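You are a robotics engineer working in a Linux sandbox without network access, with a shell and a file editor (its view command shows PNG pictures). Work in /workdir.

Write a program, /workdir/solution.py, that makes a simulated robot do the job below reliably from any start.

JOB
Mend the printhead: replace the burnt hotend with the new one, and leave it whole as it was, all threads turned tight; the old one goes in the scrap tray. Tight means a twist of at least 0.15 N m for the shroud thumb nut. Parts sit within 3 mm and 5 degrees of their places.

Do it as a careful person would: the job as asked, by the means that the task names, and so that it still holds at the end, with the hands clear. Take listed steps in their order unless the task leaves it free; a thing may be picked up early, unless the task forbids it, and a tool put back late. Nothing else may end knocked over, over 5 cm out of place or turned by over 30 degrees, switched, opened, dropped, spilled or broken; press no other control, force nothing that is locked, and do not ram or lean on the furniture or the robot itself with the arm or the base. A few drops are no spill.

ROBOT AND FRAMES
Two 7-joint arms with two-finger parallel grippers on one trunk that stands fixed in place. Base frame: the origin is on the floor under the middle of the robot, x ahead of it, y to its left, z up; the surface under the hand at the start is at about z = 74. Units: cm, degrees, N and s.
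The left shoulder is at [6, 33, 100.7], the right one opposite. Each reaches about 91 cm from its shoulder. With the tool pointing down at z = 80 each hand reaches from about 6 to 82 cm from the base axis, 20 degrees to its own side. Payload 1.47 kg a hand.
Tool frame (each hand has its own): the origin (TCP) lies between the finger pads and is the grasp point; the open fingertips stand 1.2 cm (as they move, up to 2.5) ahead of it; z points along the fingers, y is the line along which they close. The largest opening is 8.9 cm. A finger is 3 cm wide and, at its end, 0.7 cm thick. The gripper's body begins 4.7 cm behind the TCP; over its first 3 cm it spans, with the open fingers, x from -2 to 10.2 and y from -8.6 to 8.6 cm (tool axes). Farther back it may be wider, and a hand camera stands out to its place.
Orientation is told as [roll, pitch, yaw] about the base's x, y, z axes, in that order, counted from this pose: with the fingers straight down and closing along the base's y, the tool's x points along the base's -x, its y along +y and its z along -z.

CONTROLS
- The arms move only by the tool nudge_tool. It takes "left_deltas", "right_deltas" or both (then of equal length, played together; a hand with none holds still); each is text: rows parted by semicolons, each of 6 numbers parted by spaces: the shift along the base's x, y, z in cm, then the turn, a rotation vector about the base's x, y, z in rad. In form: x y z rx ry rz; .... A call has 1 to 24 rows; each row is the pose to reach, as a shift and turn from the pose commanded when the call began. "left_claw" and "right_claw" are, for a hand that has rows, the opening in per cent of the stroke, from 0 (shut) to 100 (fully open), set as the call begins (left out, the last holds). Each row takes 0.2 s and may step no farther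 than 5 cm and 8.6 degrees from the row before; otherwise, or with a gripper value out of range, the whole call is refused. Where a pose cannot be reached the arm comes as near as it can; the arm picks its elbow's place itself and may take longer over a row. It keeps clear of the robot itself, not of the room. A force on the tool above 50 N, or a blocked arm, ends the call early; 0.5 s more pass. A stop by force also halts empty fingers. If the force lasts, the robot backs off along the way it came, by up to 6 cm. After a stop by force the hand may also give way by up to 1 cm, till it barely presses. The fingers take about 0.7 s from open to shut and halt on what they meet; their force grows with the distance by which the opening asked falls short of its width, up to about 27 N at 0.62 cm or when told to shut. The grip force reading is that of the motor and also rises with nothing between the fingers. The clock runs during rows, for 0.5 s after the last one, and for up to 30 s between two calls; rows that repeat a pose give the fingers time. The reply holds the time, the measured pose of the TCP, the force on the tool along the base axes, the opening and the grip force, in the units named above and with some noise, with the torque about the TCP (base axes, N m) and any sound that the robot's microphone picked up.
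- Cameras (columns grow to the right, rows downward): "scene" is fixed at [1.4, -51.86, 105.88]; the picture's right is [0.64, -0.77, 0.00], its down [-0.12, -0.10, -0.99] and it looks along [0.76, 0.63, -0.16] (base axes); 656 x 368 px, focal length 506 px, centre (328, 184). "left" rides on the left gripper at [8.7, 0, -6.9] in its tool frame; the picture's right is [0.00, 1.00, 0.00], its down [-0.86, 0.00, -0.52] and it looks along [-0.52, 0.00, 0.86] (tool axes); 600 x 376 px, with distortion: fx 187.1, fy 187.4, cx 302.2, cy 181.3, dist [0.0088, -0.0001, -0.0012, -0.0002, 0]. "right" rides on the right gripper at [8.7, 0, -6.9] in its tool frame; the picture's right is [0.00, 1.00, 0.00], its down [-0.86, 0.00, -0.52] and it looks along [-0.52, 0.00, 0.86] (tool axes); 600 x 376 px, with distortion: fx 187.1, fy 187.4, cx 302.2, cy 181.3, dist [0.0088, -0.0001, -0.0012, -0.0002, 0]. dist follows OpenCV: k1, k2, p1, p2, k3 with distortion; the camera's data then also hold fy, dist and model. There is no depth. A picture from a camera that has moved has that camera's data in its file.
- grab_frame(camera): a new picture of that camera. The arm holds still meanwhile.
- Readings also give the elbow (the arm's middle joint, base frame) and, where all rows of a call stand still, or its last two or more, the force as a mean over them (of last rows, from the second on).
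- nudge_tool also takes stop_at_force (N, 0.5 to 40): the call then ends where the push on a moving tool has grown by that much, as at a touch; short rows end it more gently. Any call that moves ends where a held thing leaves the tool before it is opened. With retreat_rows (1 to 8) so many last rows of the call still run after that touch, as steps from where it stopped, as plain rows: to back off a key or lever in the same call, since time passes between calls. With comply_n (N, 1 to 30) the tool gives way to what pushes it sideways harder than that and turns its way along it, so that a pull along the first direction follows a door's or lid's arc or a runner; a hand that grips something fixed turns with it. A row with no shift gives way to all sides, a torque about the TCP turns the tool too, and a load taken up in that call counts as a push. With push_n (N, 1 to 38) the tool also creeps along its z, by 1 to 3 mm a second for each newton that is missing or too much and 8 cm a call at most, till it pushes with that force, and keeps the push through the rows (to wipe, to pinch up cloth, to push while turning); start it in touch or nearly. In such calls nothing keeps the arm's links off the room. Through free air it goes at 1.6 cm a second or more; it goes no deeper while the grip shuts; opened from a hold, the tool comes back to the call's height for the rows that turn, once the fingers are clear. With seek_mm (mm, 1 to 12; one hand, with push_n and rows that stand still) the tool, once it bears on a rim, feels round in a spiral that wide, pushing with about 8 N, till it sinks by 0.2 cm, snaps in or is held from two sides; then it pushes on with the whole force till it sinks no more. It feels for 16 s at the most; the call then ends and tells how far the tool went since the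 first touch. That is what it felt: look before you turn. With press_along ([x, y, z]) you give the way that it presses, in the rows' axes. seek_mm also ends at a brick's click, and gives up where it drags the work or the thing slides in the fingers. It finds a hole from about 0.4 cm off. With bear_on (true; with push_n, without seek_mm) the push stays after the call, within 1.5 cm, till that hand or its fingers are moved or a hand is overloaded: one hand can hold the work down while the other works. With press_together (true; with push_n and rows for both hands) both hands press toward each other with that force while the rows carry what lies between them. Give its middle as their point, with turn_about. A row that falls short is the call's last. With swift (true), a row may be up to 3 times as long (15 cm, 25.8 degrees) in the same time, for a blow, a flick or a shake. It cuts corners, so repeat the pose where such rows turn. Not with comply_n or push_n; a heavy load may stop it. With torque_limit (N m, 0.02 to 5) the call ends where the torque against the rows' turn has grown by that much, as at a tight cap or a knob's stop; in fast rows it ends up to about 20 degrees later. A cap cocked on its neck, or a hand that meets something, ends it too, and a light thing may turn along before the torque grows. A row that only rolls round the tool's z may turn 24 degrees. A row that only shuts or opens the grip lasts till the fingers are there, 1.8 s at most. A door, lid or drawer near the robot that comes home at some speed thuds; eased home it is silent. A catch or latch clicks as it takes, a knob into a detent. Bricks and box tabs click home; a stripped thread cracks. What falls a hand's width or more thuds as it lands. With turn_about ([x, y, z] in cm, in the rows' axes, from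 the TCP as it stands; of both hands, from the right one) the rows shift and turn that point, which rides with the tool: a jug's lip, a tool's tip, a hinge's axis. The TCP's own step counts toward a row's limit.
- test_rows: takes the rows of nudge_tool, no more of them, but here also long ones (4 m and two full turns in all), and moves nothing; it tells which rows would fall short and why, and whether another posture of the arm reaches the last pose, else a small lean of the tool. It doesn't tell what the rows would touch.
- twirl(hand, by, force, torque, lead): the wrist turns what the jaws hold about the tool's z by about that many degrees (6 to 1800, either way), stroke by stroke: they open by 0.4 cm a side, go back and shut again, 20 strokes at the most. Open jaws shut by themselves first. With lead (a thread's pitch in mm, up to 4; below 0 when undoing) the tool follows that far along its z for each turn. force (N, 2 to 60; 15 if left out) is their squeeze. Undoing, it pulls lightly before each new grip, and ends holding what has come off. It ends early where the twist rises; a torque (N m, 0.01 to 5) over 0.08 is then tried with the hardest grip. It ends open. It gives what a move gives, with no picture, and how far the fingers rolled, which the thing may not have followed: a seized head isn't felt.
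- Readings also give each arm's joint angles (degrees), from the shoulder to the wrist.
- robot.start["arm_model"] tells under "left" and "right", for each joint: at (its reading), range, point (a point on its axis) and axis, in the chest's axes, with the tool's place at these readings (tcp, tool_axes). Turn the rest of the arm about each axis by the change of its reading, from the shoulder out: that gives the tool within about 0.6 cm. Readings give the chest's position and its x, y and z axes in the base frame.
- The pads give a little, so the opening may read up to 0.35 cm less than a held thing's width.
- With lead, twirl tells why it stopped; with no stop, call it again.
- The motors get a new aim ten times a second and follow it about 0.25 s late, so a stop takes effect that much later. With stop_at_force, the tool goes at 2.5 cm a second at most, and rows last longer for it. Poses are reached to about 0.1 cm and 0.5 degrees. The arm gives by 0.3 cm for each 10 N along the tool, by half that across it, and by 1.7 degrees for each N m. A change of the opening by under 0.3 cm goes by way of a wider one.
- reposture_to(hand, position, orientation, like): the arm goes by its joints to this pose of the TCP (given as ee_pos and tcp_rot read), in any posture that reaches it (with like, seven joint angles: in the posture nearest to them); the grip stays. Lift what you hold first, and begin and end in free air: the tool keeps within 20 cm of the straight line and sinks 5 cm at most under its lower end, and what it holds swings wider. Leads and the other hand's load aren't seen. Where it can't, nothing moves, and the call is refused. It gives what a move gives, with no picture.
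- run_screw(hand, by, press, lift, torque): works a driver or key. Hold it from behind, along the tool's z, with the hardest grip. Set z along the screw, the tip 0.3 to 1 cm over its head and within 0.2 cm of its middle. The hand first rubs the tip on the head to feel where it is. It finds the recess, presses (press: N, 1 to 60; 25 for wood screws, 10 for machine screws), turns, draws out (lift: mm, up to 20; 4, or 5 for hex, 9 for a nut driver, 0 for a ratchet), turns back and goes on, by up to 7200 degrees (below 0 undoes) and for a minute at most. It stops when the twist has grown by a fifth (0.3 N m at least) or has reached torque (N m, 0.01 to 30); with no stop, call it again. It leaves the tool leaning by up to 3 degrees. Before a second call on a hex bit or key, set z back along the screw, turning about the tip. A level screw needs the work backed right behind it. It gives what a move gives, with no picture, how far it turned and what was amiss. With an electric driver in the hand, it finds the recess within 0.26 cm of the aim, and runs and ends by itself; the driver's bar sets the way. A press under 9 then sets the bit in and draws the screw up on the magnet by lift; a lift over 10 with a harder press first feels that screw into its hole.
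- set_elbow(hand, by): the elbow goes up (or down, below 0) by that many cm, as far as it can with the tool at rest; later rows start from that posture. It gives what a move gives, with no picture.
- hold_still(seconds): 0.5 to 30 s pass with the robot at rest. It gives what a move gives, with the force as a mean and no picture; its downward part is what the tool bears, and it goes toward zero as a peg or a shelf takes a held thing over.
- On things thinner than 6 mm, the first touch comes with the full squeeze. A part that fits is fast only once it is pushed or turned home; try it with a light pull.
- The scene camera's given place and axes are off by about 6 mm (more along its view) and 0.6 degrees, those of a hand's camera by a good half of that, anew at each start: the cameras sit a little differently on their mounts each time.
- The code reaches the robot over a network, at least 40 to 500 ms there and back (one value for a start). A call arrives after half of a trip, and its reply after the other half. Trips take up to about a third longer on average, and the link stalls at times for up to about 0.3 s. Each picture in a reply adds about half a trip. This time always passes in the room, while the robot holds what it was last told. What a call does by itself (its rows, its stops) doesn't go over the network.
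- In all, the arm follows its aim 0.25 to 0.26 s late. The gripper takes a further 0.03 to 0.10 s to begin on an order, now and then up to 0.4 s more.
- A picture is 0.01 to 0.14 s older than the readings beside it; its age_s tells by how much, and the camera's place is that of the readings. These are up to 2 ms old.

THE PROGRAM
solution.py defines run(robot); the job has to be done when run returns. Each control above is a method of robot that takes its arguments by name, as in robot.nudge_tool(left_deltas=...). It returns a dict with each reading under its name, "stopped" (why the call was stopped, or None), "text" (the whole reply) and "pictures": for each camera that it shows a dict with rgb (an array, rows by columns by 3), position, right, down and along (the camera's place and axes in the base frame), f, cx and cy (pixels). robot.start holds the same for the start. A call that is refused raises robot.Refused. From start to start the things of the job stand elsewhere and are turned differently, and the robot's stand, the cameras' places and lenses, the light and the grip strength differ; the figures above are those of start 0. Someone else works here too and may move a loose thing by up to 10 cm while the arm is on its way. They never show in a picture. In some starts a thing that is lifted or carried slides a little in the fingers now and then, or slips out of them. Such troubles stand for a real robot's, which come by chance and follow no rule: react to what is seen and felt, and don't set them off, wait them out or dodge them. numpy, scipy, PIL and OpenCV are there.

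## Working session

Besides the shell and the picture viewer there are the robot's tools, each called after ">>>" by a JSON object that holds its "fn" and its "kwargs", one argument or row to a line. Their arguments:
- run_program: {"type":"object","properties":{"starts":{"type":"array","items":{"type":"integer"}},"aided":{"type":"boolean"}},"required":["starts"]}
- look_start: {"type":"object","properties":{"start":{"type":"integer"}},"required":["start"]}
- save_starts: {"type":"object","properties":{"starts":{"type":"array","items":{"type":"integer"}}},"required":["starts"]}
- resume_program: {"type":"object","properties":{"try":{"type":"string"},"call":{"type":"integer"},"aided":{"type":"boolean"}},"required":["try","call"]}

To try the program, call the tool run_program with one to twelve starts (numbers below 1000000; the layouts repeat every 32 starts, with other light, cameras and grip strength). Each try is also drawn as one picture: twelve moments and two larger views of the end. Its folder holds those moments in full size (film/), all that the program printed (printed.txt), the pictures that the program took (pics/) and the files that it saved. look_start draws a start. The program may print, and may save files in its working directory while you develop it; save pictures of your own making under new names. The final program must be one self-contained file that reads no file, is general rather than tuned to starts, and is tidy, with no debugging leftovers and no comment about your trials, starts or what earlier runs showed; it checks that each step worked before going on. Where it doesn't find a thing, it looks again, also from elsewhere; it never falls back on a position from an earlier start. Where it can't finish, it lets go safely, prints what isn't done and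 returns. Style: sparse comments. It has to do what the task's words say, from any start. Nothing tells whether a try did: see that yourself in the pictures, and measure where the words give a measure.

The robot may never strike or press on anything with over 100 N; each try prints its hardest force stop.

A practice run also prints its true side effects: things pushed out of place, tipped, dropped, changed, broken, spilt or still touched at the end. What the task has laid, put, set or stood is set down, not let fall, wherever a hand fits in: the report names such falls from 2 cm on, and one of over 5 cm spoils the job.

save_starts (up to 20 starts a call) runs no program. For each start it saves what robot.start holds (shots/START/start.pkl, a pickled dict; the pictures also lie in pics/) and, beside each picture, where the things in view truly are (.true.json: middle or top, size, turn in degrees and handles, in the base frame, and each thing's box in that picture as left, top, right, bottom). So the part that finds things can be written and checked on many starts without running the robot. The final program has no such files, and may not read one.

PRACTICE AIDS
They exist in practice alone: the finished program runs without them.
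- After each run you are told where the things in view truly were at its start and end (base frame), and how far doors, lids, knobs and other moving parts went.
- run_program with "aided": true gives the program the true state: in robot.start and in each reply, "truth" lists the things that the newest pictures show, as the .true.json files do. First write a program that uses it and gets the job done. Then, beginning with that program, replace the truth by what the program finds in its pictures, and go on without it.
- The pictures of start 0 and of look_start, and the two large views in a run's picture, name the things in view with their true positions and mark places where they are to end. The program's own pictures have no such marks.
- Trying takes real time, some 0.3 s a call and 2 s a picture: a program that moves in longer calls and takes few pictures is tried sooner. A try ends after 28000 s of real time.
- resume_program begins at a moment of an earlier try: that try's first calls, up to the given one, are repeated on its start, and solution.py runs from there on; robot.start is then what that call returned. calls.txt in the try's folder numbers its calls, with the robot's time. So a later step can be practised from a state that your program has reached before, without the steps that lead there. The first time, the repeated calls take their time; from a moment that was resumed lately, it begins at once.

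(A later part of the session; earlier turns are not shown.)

```bash
cd /workdir && cat src/g_job.py
```

```text
# ---------------------------------------------------------------- the job

class Job(Handling):
    def survey(self):
        scene, views = self.scene, {hand: [] for hand in self.hands}
        for number in range(len(LOOKOUTS)):
            for hand in sorted(self.hands, key=lambda hand: hand.side * hand.pose.p[1]):
                hand.move(self.lookout(hand, number), 8.85, step=4.0)
            for hand in self.hands:
                views[hand].append(hand.look())
            every = sum(views.values(), [])
            if scene.find_head(every) and scene.find_card(every) and scene.find_open_spots(every):
                break
        else:
            raise GiveUp("the printhead was not found")
        scene.side = 1 if scene.head.p[1] > -2 else -1
        for part in (scene.tray, scene.new):
            part.pose = scene.search(part, every)
            part.missing = part.pose is None
        self.calibrate()
        scene.find_card(views[self.main])

    def calibrate(self):
        """Finds the printhead and the main camera's true place together, from looks all round."""
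        hand, scene, sights = self.main, self.scene, []

        def marks(values):
            head = Pose(values[6:9], turn("z", values[9]))
            return head, head.apply([(0, STUD_SPAN, EAR_TOP + 1.7), (0, -STUD_SPAN, EAR_TOP + 1.7),
                                     (0, 0, EAR_TOP + 0.94 + values[10])])

        def misfit(values):
            places = marks(values)[1]
            errors = [(view.project(places[i], view.camera(values[:6])) - pixel) / 0.3 for view, i, pixel in sights]
            return np.concatenate(errors + [values[:3] / 0.5, values[3:6] / 0.012, [(values[8] - BENCH) / 0.02],
                                            (values[6:10] - start[6:10]) / 5, values[10:] / 0.04])

        values = start = np.r_[hand.mount, scene.head.p, heading(scene.head.R[:, 0]), 0]
        for back, up, yaw in [(2, 17, 25), (0, 11.5, 25), (0, 11.5, 80), (0, 11.5, 130), (0, 11.5, 190), (0, 11.5, 255)]:
            tool = Pose(scene.head.apply([-back, 0, up]), tool_axes(yaw * hand.side))
            while scene.room(tool.apply(gripper_points(8.85))) < 1.5:
                tool = tool.shifted([-1, 0, 0.5])
            view = self.look_from(hand, tool)
            nuts = [fit(NUT, [view], nut.seat, (1, 1, 0, 0, 0, 0), blurs=(5, 2.5, 0.8))[0] for nut in scene.nuts]
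            guesses = [nut.apply([0, 0, 0.85]) for nut in nuts]
            guesses.append(np.mean(guesses, 0) - UP * 0.76)
            for i, guess in enumerate(guesses):
                pixel = view.disc(guess, "hub" if i == 2 else "insert")
                if pixel is not None:
                    sights.append((view, i, pixel))
            result = least_squares(misfit, values, loss="soft_l1", x_scale="jac")
            values = result.x
            hand.mount[:] = values[:6]
            scene.place_head(marks(values)[0])
        if len(sights) < 10 or np.median(abs(result.fun[:2 * len(sights)])) > 2:
            raise Trouble("the looks at the printhead do not agree")

    def reach_nut(self, nut):
        grip = nut.grips[0]
        self.reach_round(self.main, nut, nut.pose.times(grip.pose), opening_for(grip))

    def take_off_nut(self, nut):
        hand = self.main
        if nut.seated:
            self.reach_nut(nut)
            turned, stopped = 0, ""
            while "come off" not in stopped:
                if turned > 2 * THREAD_DEGREES:
                    hand.rise(HOVER, 4.2)
                    nut.lose(nut.seat)
                    raise Trouble("a thumb nut does not come off")
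                rolled, stopped = hand.twirl(-1800, force=40)
                turned += max(rolled, 200)
            hand.part, hand.hold = nut, nut.grips[0].pose.inverse()
            hand.set_fingers(0)
            self.lift(hand)
            self.put_by(hand)
        self.take_away(nut)

    def take_off_shroud(self):
        self.take_away(self.scene.shroud)

    def tray_places(self):
        scene, shape = self.scene, self.scene.burnt.shape
        offsets = sorted(product((0, -1.3, 1.3, -2.6, 2.6), (0, -1.1, 1.1, -2.1, 2.1)), key=lambda o: np.hypot(*o))
        places = [shape.lying(scene.tray.pose.apply([x, y, 0]), yaw).shifted(UP * TRAY_FLOOR)
                  for x, y in offsets for yaw in range(0, 360, 15)]
        return [place for place in places if scene.in_tray(place.apply(shape.corners), -0.9).all()]

    def scrapped(self):
        scene, pose = self.scene, self.scene.burnt.pose
        return pose.p[2] < BENCH + 2 and scene.in_tray(pose.apply(BURNT_HOTEND.corners), 0.3).all()

    def scrap_old_hotend(self):
        scene, part = self.scene, self.scene.burnt
        if self.scrapped():
            return
        hand, _ = self.fetch(part, self.tray_places())
        grip = part.grips[0]._replace(pose=hand.hold.inverse())
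        for looks in range(4):
            places = sorted(self.tray_places(), key=lambda place: angle_between(place.R, hand.pose.R @ hand.hold.R) // 25)
            goal = next((place for place in places if self.room_for(hand, part, place, grip) > 0.8), None)
            goal = goal or next((place for place in places if self.room_for(hand, part, place, grip) > 0.2), None)
            if goal is None:
                raise Trouble("the scrap tray is out of this hand's reach")
            tool = goal.times(grip.pose)
            if looks and flat_distance(tool.p, hand.pose.p) < 2.5:
                break
            self.travel(hand, tool.shifted(UP * 3.5))
            self.check_place(hand, scene.tray)
        self.set_down(hand, goal)
        self.check_place(hand, scene.tray)
        self.check_place(hand, part)
        if not self.scrapped():
            raise Trouble("the burnt hotend is not in the tray")

    def seen_hold(self, hand):
        """The held part's pose in the tool's frame, supposing that it has not slid along the fingers."""
        part, tool, view = hand.part, hand.pose, hand.look()
        expected = tool.times(hand.hold)
        if part.mark:
            pose = part.by_mark(view, expected)
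        else:
            pose, score = fit(part.shape, [view], expected, (0.5, 0, 0, 0, 0, 0), tool.R)
            pose = pose if score > 0.5 else None
        if pose is None or flat_distance(pose.p, expected.p) > 0.3:
            raise Trouble(f"the {part.name} has shifted in the fingers")
        return tool.inverse().times(pose)

    def bring_over_seat(self, part, above):
        """Fetches a part and holds it at an offset from its seat; returns the tool's pose with the part home."""
        self.stand_up(part)
        goals = part.alike(part.seat) if part is self.scene.shroud else [part.seat]
        hand, goal = self.fetch(part, goals, lambda hand, grip: hand is self.main and grip[2:] == (0, 0, 0))
        before = hand.hold = self.seen_hold(hand)
        self.travel(hand, goal.times(hand.hold.inverse()).shifted(above))
        hand.hold = self.seen_hold(hand)
        if np.linalg.norm(hand.hold.p - before.p) > 0.18:
            raise Trouble(f"the {part.name} has slid in the fingers")
        tool = goal.times(hand.hold.inverse())
        hand.settle(tool.shifted(above), 0.06)
        return tool

    def sink_onto_studs(self, tool):
        hand = self.main
        hand.feel(UP * (tool.p[2] - hand.pose.p[2] - 0.5), 3, step=0.1)
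        if hand.pose.p[2] > tool.p[2] + 0.27:
            hand.rows(np.zeros((5, 6)), push_n=6, seek_mm=3)
        if hand.pose.p[2] > tool.p[2] + 0.27:
            hand.feel(UP * 2, 12, step=0.2)
            raise Trouble(f"the {hand.part.name} does not go onto its stud")

    def leave_in_seat(self, part):
        hand = self.main
        hand.let_go(opening_for(part.grips[0]))
        hand.rise(3)
        view = hand.look()
        pose, score = fit(part.shape, [view], part.seat, (0.3, 0.3, 0, 0, 0, 3))
        marked = part.by_mark(view, pose)
        pose = marked or pose
        seen = marked is not None or score > 0.5
        if not seen or np.linalg.norm(pose.p - part.seat.p) > 0.27 or angle_between(pose.R, part.seat.R) > 4:
            part.lose(part.pose)
            raise Trouble(f"the {part.name} does not sit right")
        part.pose, part.seated = part.seat, True

    def fit_new_hotend(self):
        hand, part, inward = self.main, self.scene.new, self.scene.head.R[:, 0]
        tool = self.bring_over_seat(part, UP * 1.9 - inward * 0.3)
        # Low enough for the fins to meet the fork, yet with the collar above it; then the neck drops in.
        placed = not hand.feel(UP * (tool.p[2] + 1.12 - hand.pose.p[2]), 3, step=0.1)
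        placed = placed and hand.feel(inward * 0.8, 2.5, step=0.04)
        for force in (6, 14) if placed else ():
            hand.feel(UP * (tool.p[2] - hand.pose.p[2] - 0.4), force, step=0.1)
            if hand.pose.p[2] < tool.p[2] + 0.2:
                return self.leave_in_seat(part)
        hand.feel(UP * 2, 15, step=0.2)
        raise Trouble("the new hotend does not go into its cradle")

    def fit_shroud(self):
        self.sink_onto_studs(self.bring_over_seat(self.scene.shroud, UP * 1.9))
        self.leave_in_seat(self.scene.shroud)

    def nut_gap(self, nut):
        """How far a nut on its stud stands above its seat, or None if it is not seen there."""
        view = self.main.look()
        gaps = np.arange(-0.5, 1.5, 0.01)
        for guess in (0, 0.4, 0.8):
            pixel = view.disc(nut.seat.p + UP * (0.85 + guess), "insert")
            if pixel is not None:
                errors = np.linalg.norm(view.project(nut.seat.p + np.outer(gaps + 0.85, UP)) - pixel, axis=1)
                return gaps[errors.argmin()] if errors.min() < 4 else None
        return None

    def fit_nut(self, nut):
        hand = self.main
        if nut.seated:
            self.reach_nut(nut)
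        else:
            tool = self.bring_over_seat(nut, UP * (THREAD_LENGTH + 1.1))
            self.sink_onto_studs(tool.shifted(UP * THREAD_LENGTH))
            hand.part, nut.pose, nut.seated = None, nut.seat, True
        turned, tight = 0, False
        while not tight and turned < THREAD_DEGREES + 600:
            rolled, stopped = hand.twirl(int(np.clip(THREAD_DEGREES + 200 - turned, 200, 1800)), force=20, torque=TIGHT)
            turned += max(rolled, 50)
            tight = "rose to the torque" in stopped
        for torque in (0.19, 0.17):
            tight = tight or "rose to the torque" in hand.twirl(120, force=40, torque=torque)[1]
        hand.rise(2)
        self.travel(hand, nut.seat.times(nut.grips[0].pose).shifted(UP * 3), 5.2)
        gap = self.nut_gap(nut)
        if gap is None or gap > 0.7:
            nut.lose(nut.seat)
            raise Trouble("a thumb nut is not on its thread")
        nut.pose = nut.seat.shifted(UP * max(gap, 0))
        if gap > 0.2 and tight:
            self.take_off_nut(nut)
            raise Trouble("a thumb nut jammed before it was home")
        if gap > 0.2 or not tight:
            raise Trouble("a thumb nut is not tight yet")

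    def attempt(self, step, *arguments):
        for _ in range(12):
            try:
                if self.scene.card is not None:
                    self.regroup()
                return step(*arguments)
            except Trouble as trouble:
                print(f"Trying again: {trouble}.")
        raise GiveUp("the step failed again and again")

    def stand_back(self):
        for hand in self.hands:
            try:
                if hand.part:
                    self.put_by(hand)
                if self.scene.card is not None:
                    self.travel(hand, hand.home)
            except (Trouble, GiveUp) as trouble:
                print(f"While standing back: {trouble}.")


def run(robot):
    job = Job(robot)
    first, second = job.scene.nuts
    steps = [("find the printhead", job.survey),
             ("take off the first thumb nut", job.take_off_nut, first),
             ("take off the second thumb nut", job.take_off_nut, second),
             ("take off the fan shroud", job.take_off_shroud),
             ("put the burnt hotend in the scrap tray", job.scrap_old_hotend),
             ("fit the new hotend", job.fit_new_hotend),
             ("fit the fan shroud", job.fit_shroud),
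             ("fit and tighten the first thumb nut", job.fit_nut, first),
             ("fit and tighten the second thumb nut", job.fit_nut, second)]
    try:
        while steps:
            job.attempt(*steps[0][1:])
            steps.pop(0)
        print("The printhead is mended.")
    except (GiveUp, robot.Refused) as reason:
        print(f"Stopped: {reason}. Not done: {'; '.join(step[0] for step in steps)}.")
    job.stand_back()
```

```bash
cd /workdir && cat mock.py hooks.py build.py dev.py ed.py lg.sh; nproc; free -g
```

```text
from dev import *
import json
def layout(s):
    seen={}
    for f in sorted(glob.glob('shots/%d/pics/*.true.json'%s)):
        d=json.load(open(f));d=d if isinstance(d,list) else d.get('things',d)
        for t in d: seen.setdefault(t['name'],t)
    return seen
class Fake:
    class Refused(Exception): pass
    def __init__(s):
        s.start=dict(pickle.load(open('shots/0/start.pkl','rb')));s.t=0;s.notes=[];s.low=9;s.calls=0
    def out(s,h,P,w,stopped=None,**k):
        n=h.name;return {n+'_ee_pos':P.p,n+'_tcp_rot':Rotation.from_matrix(P.R@TOOL_DOWN).as_euler('xyz',degrees=True),n+'_gripper_width':w,n+'_joint angles':[0]*6+[h.wrist_angle(P)],'stopped':stopped,**k}
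    def nudge_tool(s,**k):
        h=s.job.hands['right_deltas' in k];sc=s.job.scene;rows=np.array([r.split() for r in k[h.name+'_deltas'].split(';')],float);P0=P=h.pose;w=h.width;s.calls+=1
        assert len(rows)<=24
        if h.name+'_claw' in k:
            w=k[h.name+'_claw']*.0885
            if w==0:w=s.w
        stopped=None
        for r in rows:
            Q=Pose(P0.p+r[:3],Rotation.from_rotvec(r[3:]).as_matrix()@P0.R);s.t+=.2
            assert np.linalg.norm(Q.p-P.p)<5 and angle_between(Q.R,P.R)<8.6
            if abs(h.wrist_angle(Q)-h.wrist_angle(P))>100: s.notes.append('J7 wrap')
            if 'stop_at_force' in k and h.part:
                X=Q.times(h.hold);low=X.apply(h.part.shape.corners)[:,2].min();d=X.p-h.part.seat.p
                if low<BENCH+(.4 if sc.in_tray(X.p) else 0)-.05 and Q.p[2]<P.p[2]: stopped='force';break
                if np.linalg.norm(d[:2])<.5 and ((d[2]<(.45 if h.part.shape is NUT else 0) and Q.p[2]<P.p[2]-.01) or (d[0]>0 and Q.p[0]>P.p[0]+.01)):stopped='force';break
            elif 'stop_at_force' not in k and len(rows)>2 and flat_distance(Q.p,P.p)+angle_between(Q.R,P.R)/10>.3:
                pts=Q.apply(h.outline());m=min(sc.room(pts,h.part),pts[:,2].min()-BENCH)
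                if m<.4: s.notes.append('close %.1f at %s'%(m,Q.p.round(1)))
            a=Q.R[:,2];c=Q.p-h.shoulder;dp=c@a
            if np.hypot(dp-24.7,np.linalg.norm(c-dp*a)-7.6)>64.9: s.notes.append('reach')
            P=Q
        s.t+=.7
        return s.out(h,P,w,stopped)
    def twirl(s,hand,by,**k):
        h=s.job.hands[hand=='right'];P=Pose(h.pose.p+UP*.9*(by<0),tool_axes(-30 if by<0 else 115))
        return s.out(h,P,2.2 if by<0 else 3.3,'come off' if by<0 else 'rose to the torque')
class MJ(Job):
    def look_from(s,h,t): s.travel(h,t,8.85)
    def check_place(s,h,p): return True
    def seen_hold(s,h): return h.hold
    def nut_gap(s,n): return 0
    def leave_in_seat(s,p): s.main.let_go(4.2 if p is not s.scene.shroud else 5.6);s.main.rise(3);p.pose,p.seated=p.seat,True
    def take(s,p,pick): s.rob.w=pick.grip.width;s.log.append('%s%s%s'%(p.name[0],pick.hand.name[0].upper(),'' if pick.grip[2:]==(0,0,0) else pick.grip[2:]));return Job.take(s,p,pick)
    def take_off_nut(s,n): s.rob.w=2.2;Job.take_off_nut(s,n)
    def find(s,p):
        v=s.viewpoints(p.pose.p,(17,22,29,38))
        if len(v)<3:s.rob.notes.append('views %d'%len(v))
        for t in v:s.look_from(s.main,t)
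        if not s.scene.at_head(p):
            z=p.pose.R[:,2];rest=0 if z[2]>.7 else 180 if z[2]<-.7 else 90
            p.pose=p.shape.lying(p.pose.p,heading(-z) if rest==90 else heading(p.pose.R[:,1])-90,rest)
        p.missing=False
def make(s,rng=np.random):
    T=layout(s);rob=Fake();job=rob.job=MJ(rob);job.rob=rob;job.log=[];sc=job.scene
    sc.place_head(Pose(np.r_[T['fan shroud']['centre'][:2],BENCH],np.eye(3)))
    sc.card=Pose(sc.head.p+[14 if s==31 else 10.2,8,0],np.eye(3));sc.card_width=43
    sc.tray.pose=Pose(np.r_[T['scrap']['top'][:2],75.4],turn('z',T['scrap']['yaw']));sc.new.pose=truth_pose(T['new hotend'])
    g=(sc.head.p+grid(np.arange(-22,12,1.5),np.arange(-36,30,1.5),[0.])[:,:,0]).reshape(-1,3)
    sc.open_spots=g[(g[:,0]>48.5)&(g[:,1]<40)&(g[:,1]>-30)&(sc.clearance(g+UP*.3)>3.5)]
    for h in job.hands: h.readings.update(rob.out(h,h.home,8.85))
    return job
def steps(job):
    a,b=job.scene.nuts
    return [(job.take_off_nut,a),(job.take_off_nut,b),(job.take_off_shroud,),(job.scrap_old_hotend,),(job.fit_new_hotend,),(job.fit_shroud,),(job.fit_nut,a),(job.fit_nut,b)]
if __name__=='__main__':
    for s in map(int,sys.argv[1:]) if sys.argv[1:] else range(32):
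        job=make(s);t=time.process_time()
        try:
            for st in steps(job): job.attempt(*st)
            job.stand_back()
        except GiveUp as e: print('GIVEUP',e)
        print(s,'cpu %.0f sim %.0f'%(time.process_time()-t,job.rob.t),' '.join(job.log),sorted(set(job.rob.notes))[:4],flush=True)


# ======== development hooks (never in the final program)
import pickle as _pk, time as _tm, traceback as _tb, functools as _ft
_N=[0];_JOB=[None];_LOGF=[None]
def _log(*a):
    with open('log.txt','a') as f: f.write(' '.join(map(str,a))+'\n')
_print=print
def print(*a):
    _print('[%d]'%_N[0],*a);_log('PRINT',*a)
def _r(a,n=2): return np.round(np.asarray(a,float),n).tolist()
def _ps(P): 
    y,t=yaw_and_tilt(P.R if P.R[2,2]<0 else P.R@TOOL_DOWN);return '%s y%.1f t%s'%(_r(P.p),y,_r(np.degrees(t[:2]),1))
_call=Hand.call
def _call2(self,control,**k):
    _N[0]+=1
    try: return _call(self,control,**k)
    finally:
        r=self.readings;ex={a:b for a,b in k.items() if not a.endswith('deltas') and a!='hand'}
        n=len(k.get(self.name+'_deltas','').split(';'))
        _log('%4d %6.1f %s %s'%(_N[0],r['time'],self.name[0],control[:5]),n,_ps(self.pose),'w',self.width,'F',_r(r.get(self.name+'_ft_force'),1),'J7',self.read('joint angles')[6],{a.replace('stop_at_','').replace(self.name+'_',''):round(float(b),2) for a,b in ex.items()} or '',r.get('fingers rolled','') if control=='twirl' else '',(r['stopped'] or '')[-150:][:100])
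Hand.call=_call2
def _look(self):
    _N[0]+=1
    f=self.robot.grab_frame(camera=self.name);p=f['pictures'][self.name]
    _pk.dump(dict(pic=p,mount=self.mount.copy(),width=self.width,truth=f.get('truth'),tool=tuple(self.pose),hold=self.part and tuple(self.hold)),open('v%04d.pkl'%_N[0],'wb'))
    _log('%4d look'%_N[0],self.name)
    for t in f.get('truth') or []:
        if 'centre' in t and np.linalg.norm(np.array(t['centre'])-self.pose.p)<(9.5 if self.width<8 else 16) and self.pose.p[2]<92:
            _log('        truth',t['name'],t['centre'],t['yaw'],t.get('tilt'),t.get('foot_top_z'),'in tool',_r(self.pose.local(t['centre'])))
    return View(p,self.mount,self.width)
Hand.look=_look
_fit=fit
def fit(shape,views,start,spread,*a,**k):
    P,s=_fit(shape,views,start,spread,*a,**k)
    if k.get('blurs')==(3,):return P,s
    _log('        fit',shape.colours[0],_ps(P),'moved',_r(P.p-start.p),'score %.2f'%s);return P,s
def _wrap(cls,name,fmt=None):
    f=getattr(cls,name)
    @_ft.wraps(f)
    def g(self,*a,**k):
        t=_tm.process_time();r=f(self,*a,**k);_log('     ==',name,'cpu %.1f'%(_tm.process_time()-t),fmt(self,a,r) if fmt else '');return r
    setattr(cls,name,g)
_wrap(Handling,'plan',lambda s,a,r:(a[0].name,r[0].hand.name,'cost %.1f'%r[0].cost,r[0].grip[2:],'to',_ps(r[1]),r[2]))
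_wrap(Job,'seen_hold',lambda s,a,r:_r(r.p))
_wrap(Scene,'recognise',lambda s,a,r:r and (_r(r.p),'x',_r(r.R[:,0]),'z',_r(r.R[:,2])))
_wrap(Scene,'search',lambda s,a,r:r and _ps(r))
_take=Handling.take
def _take2(self,part,pick):
    _log('     == take',part.name,pick.hand.name,pick.grip[2:],'cost %.1f'%pick.cost);return _take(self,part,pick)
Handling.take=_take2
_wrap(Job,'nut_gap',lambda s,a,r:r)
_wrap(Job,'calibrate',lambda s,a,r:(_ps(s.scene.head),_r(s.main.mount,3)))
_wrap(Job,'survey',lambda s,a,r:(_ps(s.scene.card),s.scene.card_width,[p.pose and _ps(p.pose) for p in (s.scene.tray,s.scene.new)]))
def _state(job):
    sc=job.scene;tp=lambda P:None if P is None else tuple(P);al=sc.parts+[sc.tray]
    return dict(head=tp(sc.head),card=tp(sc.card),cw=sc.card_width,spots=sc.open_spots,main=job.hands.index(job.main),
        parts=[(tp(p.pose),p.seated,p.missing) for p in al],hands=[(h.mount.copy(),h.part and al.index(h.part),tp(h.hold)) for h in job.hands])
def _restore(job,d):
    sc=job.scene;tp=lambda P:None if P is None else Pose(*P);al=sc.parts+[sc.tray]
    sc.place_head(tp(d['head']));sc.card=tp(d['card']);sc.card_width=d['cw'];sc.open_spots=d['spots']
    for p,(a,b,c) in zip(al,d['parts']):p.pose,p.seated,p.missing=tp(a),b,c
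    for h,(m,i,H) in zip(job.hands,d['hands']):h.mount[:]=m;h.part=None if i is None else al[i];h.hold=tp(H)
_attempt=Job.attempt;_STEP=[0]
def _attempt2(self,step,*a):
    _STEP[0]+=1
    if RESUME:
        if _STEP[0]<RESUME['step']: return
        if _STEP[0]==RESUME['step']:
            _restore(self,RESUME['state']);_N[0]=RESUME['n']-1;self.main.call('hold_still',seconds=0.5)
    if _STEP[0]>STOP_AFTER or _STEP[0] in SKIP: return
    _log('STEP',_STEP[0],step.__name__,'after call',_N[0],'real %.0f'%(_tm.time()-_T0))
    _pk.dump(dict(step=_STEP[0],n=_N[0],state=_state(self)),open('step%d.pkl'%_STEP[0],'wb'))
    return _attempt(self,step,*a)
Job.attempt=_attempt2
_T0=_tm.time()
_run=run
def run(robot):
    if 'truth' in robot.start:_pk.dump(robot.start['truth'],open('truth.pkl','wb'))
    try:_run(robot)
    except Exception: _log(_tb.format_exc());raise
    _log('END real %.0f'%(_tm.time()-_T0))
"""build.py final | dev [stop=N] [skip=a,b] [resume=runs/X/stepN.pkl]"""
import sys,glob,pickle,base64
s=''.join(open(f).read() for f in sorted(glob.glob('src/*.py')))
if sys.argv[1]!='final':
    o=dict(a.split('=') for a in sys.argv[2:])
    s+=open('hooks.py').read()+'STOP_AFTER=%s\nSKIP=[%s]\n'%(o.get('stop',99),o.get('skip',''))
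    if 'resume' in o:
        b=open(o['resume'],'rb').read();print('resume at call',pickle.loads(b)['n'])
        s+='import base64\nRESUME=_pk.loads(base64.b64decode(%r))\n'%base64.b64encode(b)
    else:s+='RESUME=None\n'
    if 'extra' in o:s+=open(o['extra']).read()
open('solution.py','w').write(s);compile(s,'solution.py','exec');print(len(s.splitlines()),'lines')
import glob,pickle,sys,time
for f in sorted(glob.glob('src/*.py')): exec(compile(open(f).read(),f,'exec'))
from vis0 import sheet
def LV(f,mount=None,hand='left'):
    d=pickle.load(open(f,'rb'))
    return View(d['pic'],np.zeros(6) if mount is None else mount,d['state'].get(hand+'_gripper_width',8.85))
COL={'bench':(110,70,40),'white':(255,255,255),'grey':(70,70,120),'green':(0,255,0),'blue':(0,80,255),'red':(255,0,0),'orange':(255,140,0),'yellow':(255,255,0)}
def paint(v):
    im=np.zeros(v.rgb.shape,np.float32)
    for k,c in COL.items():
        m=v.masks[k][...,None];im=im*(1-m)+m*np.array(c,np.float32)
    im[v.masks['clear']<0.5]=v.rgb[v.masks['clear']<0.5]*0.7+(40,0,40)
    return np.clip(im,0,255).astype(np.uint8)
def crop(v,P,half,n=300,hulls=(),marks=(),src=None):
    c=v.project(np.array(P,float));d=np.linalg.norm(np.array(P)-v.camera().p);h=half/d*187
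    M=np.array([[2*h/n,0,c[0]-h],[0,2*h/n,c[1]-h]])
    im=cv2.warpAffine(v.rgb if src is None else src.astype(np.float32),M,(n,n),flags=cv2.INTER_CUBIC|cv2.WARP_INVERSE_MAP)
    im=np.clip(255*(np.clip(im,0,255)/max(1,np.percentile(im,99.5)))**0.7,0,255).astype(np.uint8).copy()
    for H in hulls:
        q=(v.project(H)-c+h)*n/(2*h);cv2.polylines(im,[cv2.convexHull(np.round(q*16).astype(np.int32))],True,(0,255,255),1,cv2.LINE_AA,4)
    for p in marks:
        q=(v.project(np.array(p,float))-c+h)*n/(2*h);cv2.drawMarker(im,tuple(int(round(a)) for a in q),(255,0,255),0,7)
    return im
def truth_pose(t):
    R=turn('z',t['yaw']+90);c=np.array(t['centre'],float)
    if 'hotend' in t['name']: c=c+R[:,0]*0.3
    if 'tray' in t['name']: R=turn('z',t['yaw'])
    if 'nut' in t['name']: c[2]=np.mean(t['foot_top_z'])
    return Pose(c,R)
def show_fit(v,shape,P,half,n=300):
    return crop(v,P.p,half,n,[P.apply(p) for c,p in shape.pieces])
def err(P,T):
    return 'd',T.local(P.p).round(2),'rot',np.degrees(Rotation.from_matrix(T.R.T@P.R).as_rotvec()).round(1)
def RV(run,n):
    d=pickle.load(open(glob.glob('runs/%s/v%04d.pkl'%(run,n))[0],'rb'));v=View(d['pic'],d['mount'],d['width']);v.d=d;return v
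def both(v,box=(60,330,150,450),sc=1.5):
    a,b,c,d=box
    return [cv2.resize(x[a:b,c:d],None,fx=sc,fy=sc,interpolation=cv2.INTER_CUBIC) for x in (np.clip(255*(v.rgb/255)**0.7,0,255).astype(np.uint8),paint(v))]
class _Rob:
    def __init__(s): s.start=pickle.load(open('shots/0/start.pkl','rb'))
def restore(f):
    job=Job(_Rob());d=pickle.load(open(f,'rb'))['state']
    sc=job.scene;tp=lambda P:None if P is None else Pose(*P);al=sc.parts+[sc.tray]
    sc.place_head(tp(d['head']));sc.card=tp(d['card']);sc.card_width=d['cw'];sc.open_spots=d['spots']
    for p,(a,b,c) in zip(al,d['parts']):p.pose,p.seated,p.missing=tp(a),b,c
    for h,(m,i,H) in zip(job.hands,d['hands']):h.mount[:]=m;h.part=None if i is None else al[i];h.hold=tp(H)
    return job
def sub(f,a,b):
    f='src/'+f+'.py' if '.' not in f else f
    s=open(f).read();assert s.count(a)==1,(f,a,s.count(a));open(f,'w').write(s.replace(a,b))
def between(f,a,b,new):
    f='src/'+f+'.py' if '.' not in f else f
    s=open(f).read();assert s.count(a)==1,(a,s.count(a));i=s.index(a);j=s.index(b,i+1) if b else len(s);open(f,'w').write(s[:i]+new+s[j:])
#!/bin/bash
# lg.sh run from to [all]
awk -v a=$2 -v b=$3 '{ if ($1 ~ /^[0-9]+$/) n=$1; if (n>=a && n<=b) print }' runs/${1/_/_start}/log.txt | sed -e "s/truth //; s/ nudge//; s/row [0-9]* (.* hand): the force on the tool changed.*/TOUCH/; s/{'claw': [0-9.]*}//; s/shroud thumb //; s/, /,/g; s/        /   /; s/ t\[-\?0\.[0-9],-\?0\.[0-9]\]//g" | cut -c1-170
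2
               total        used        free      shared  buff/cache   available
Mem:               3           0           3           0           0           3
Swap:              0           0           0
```

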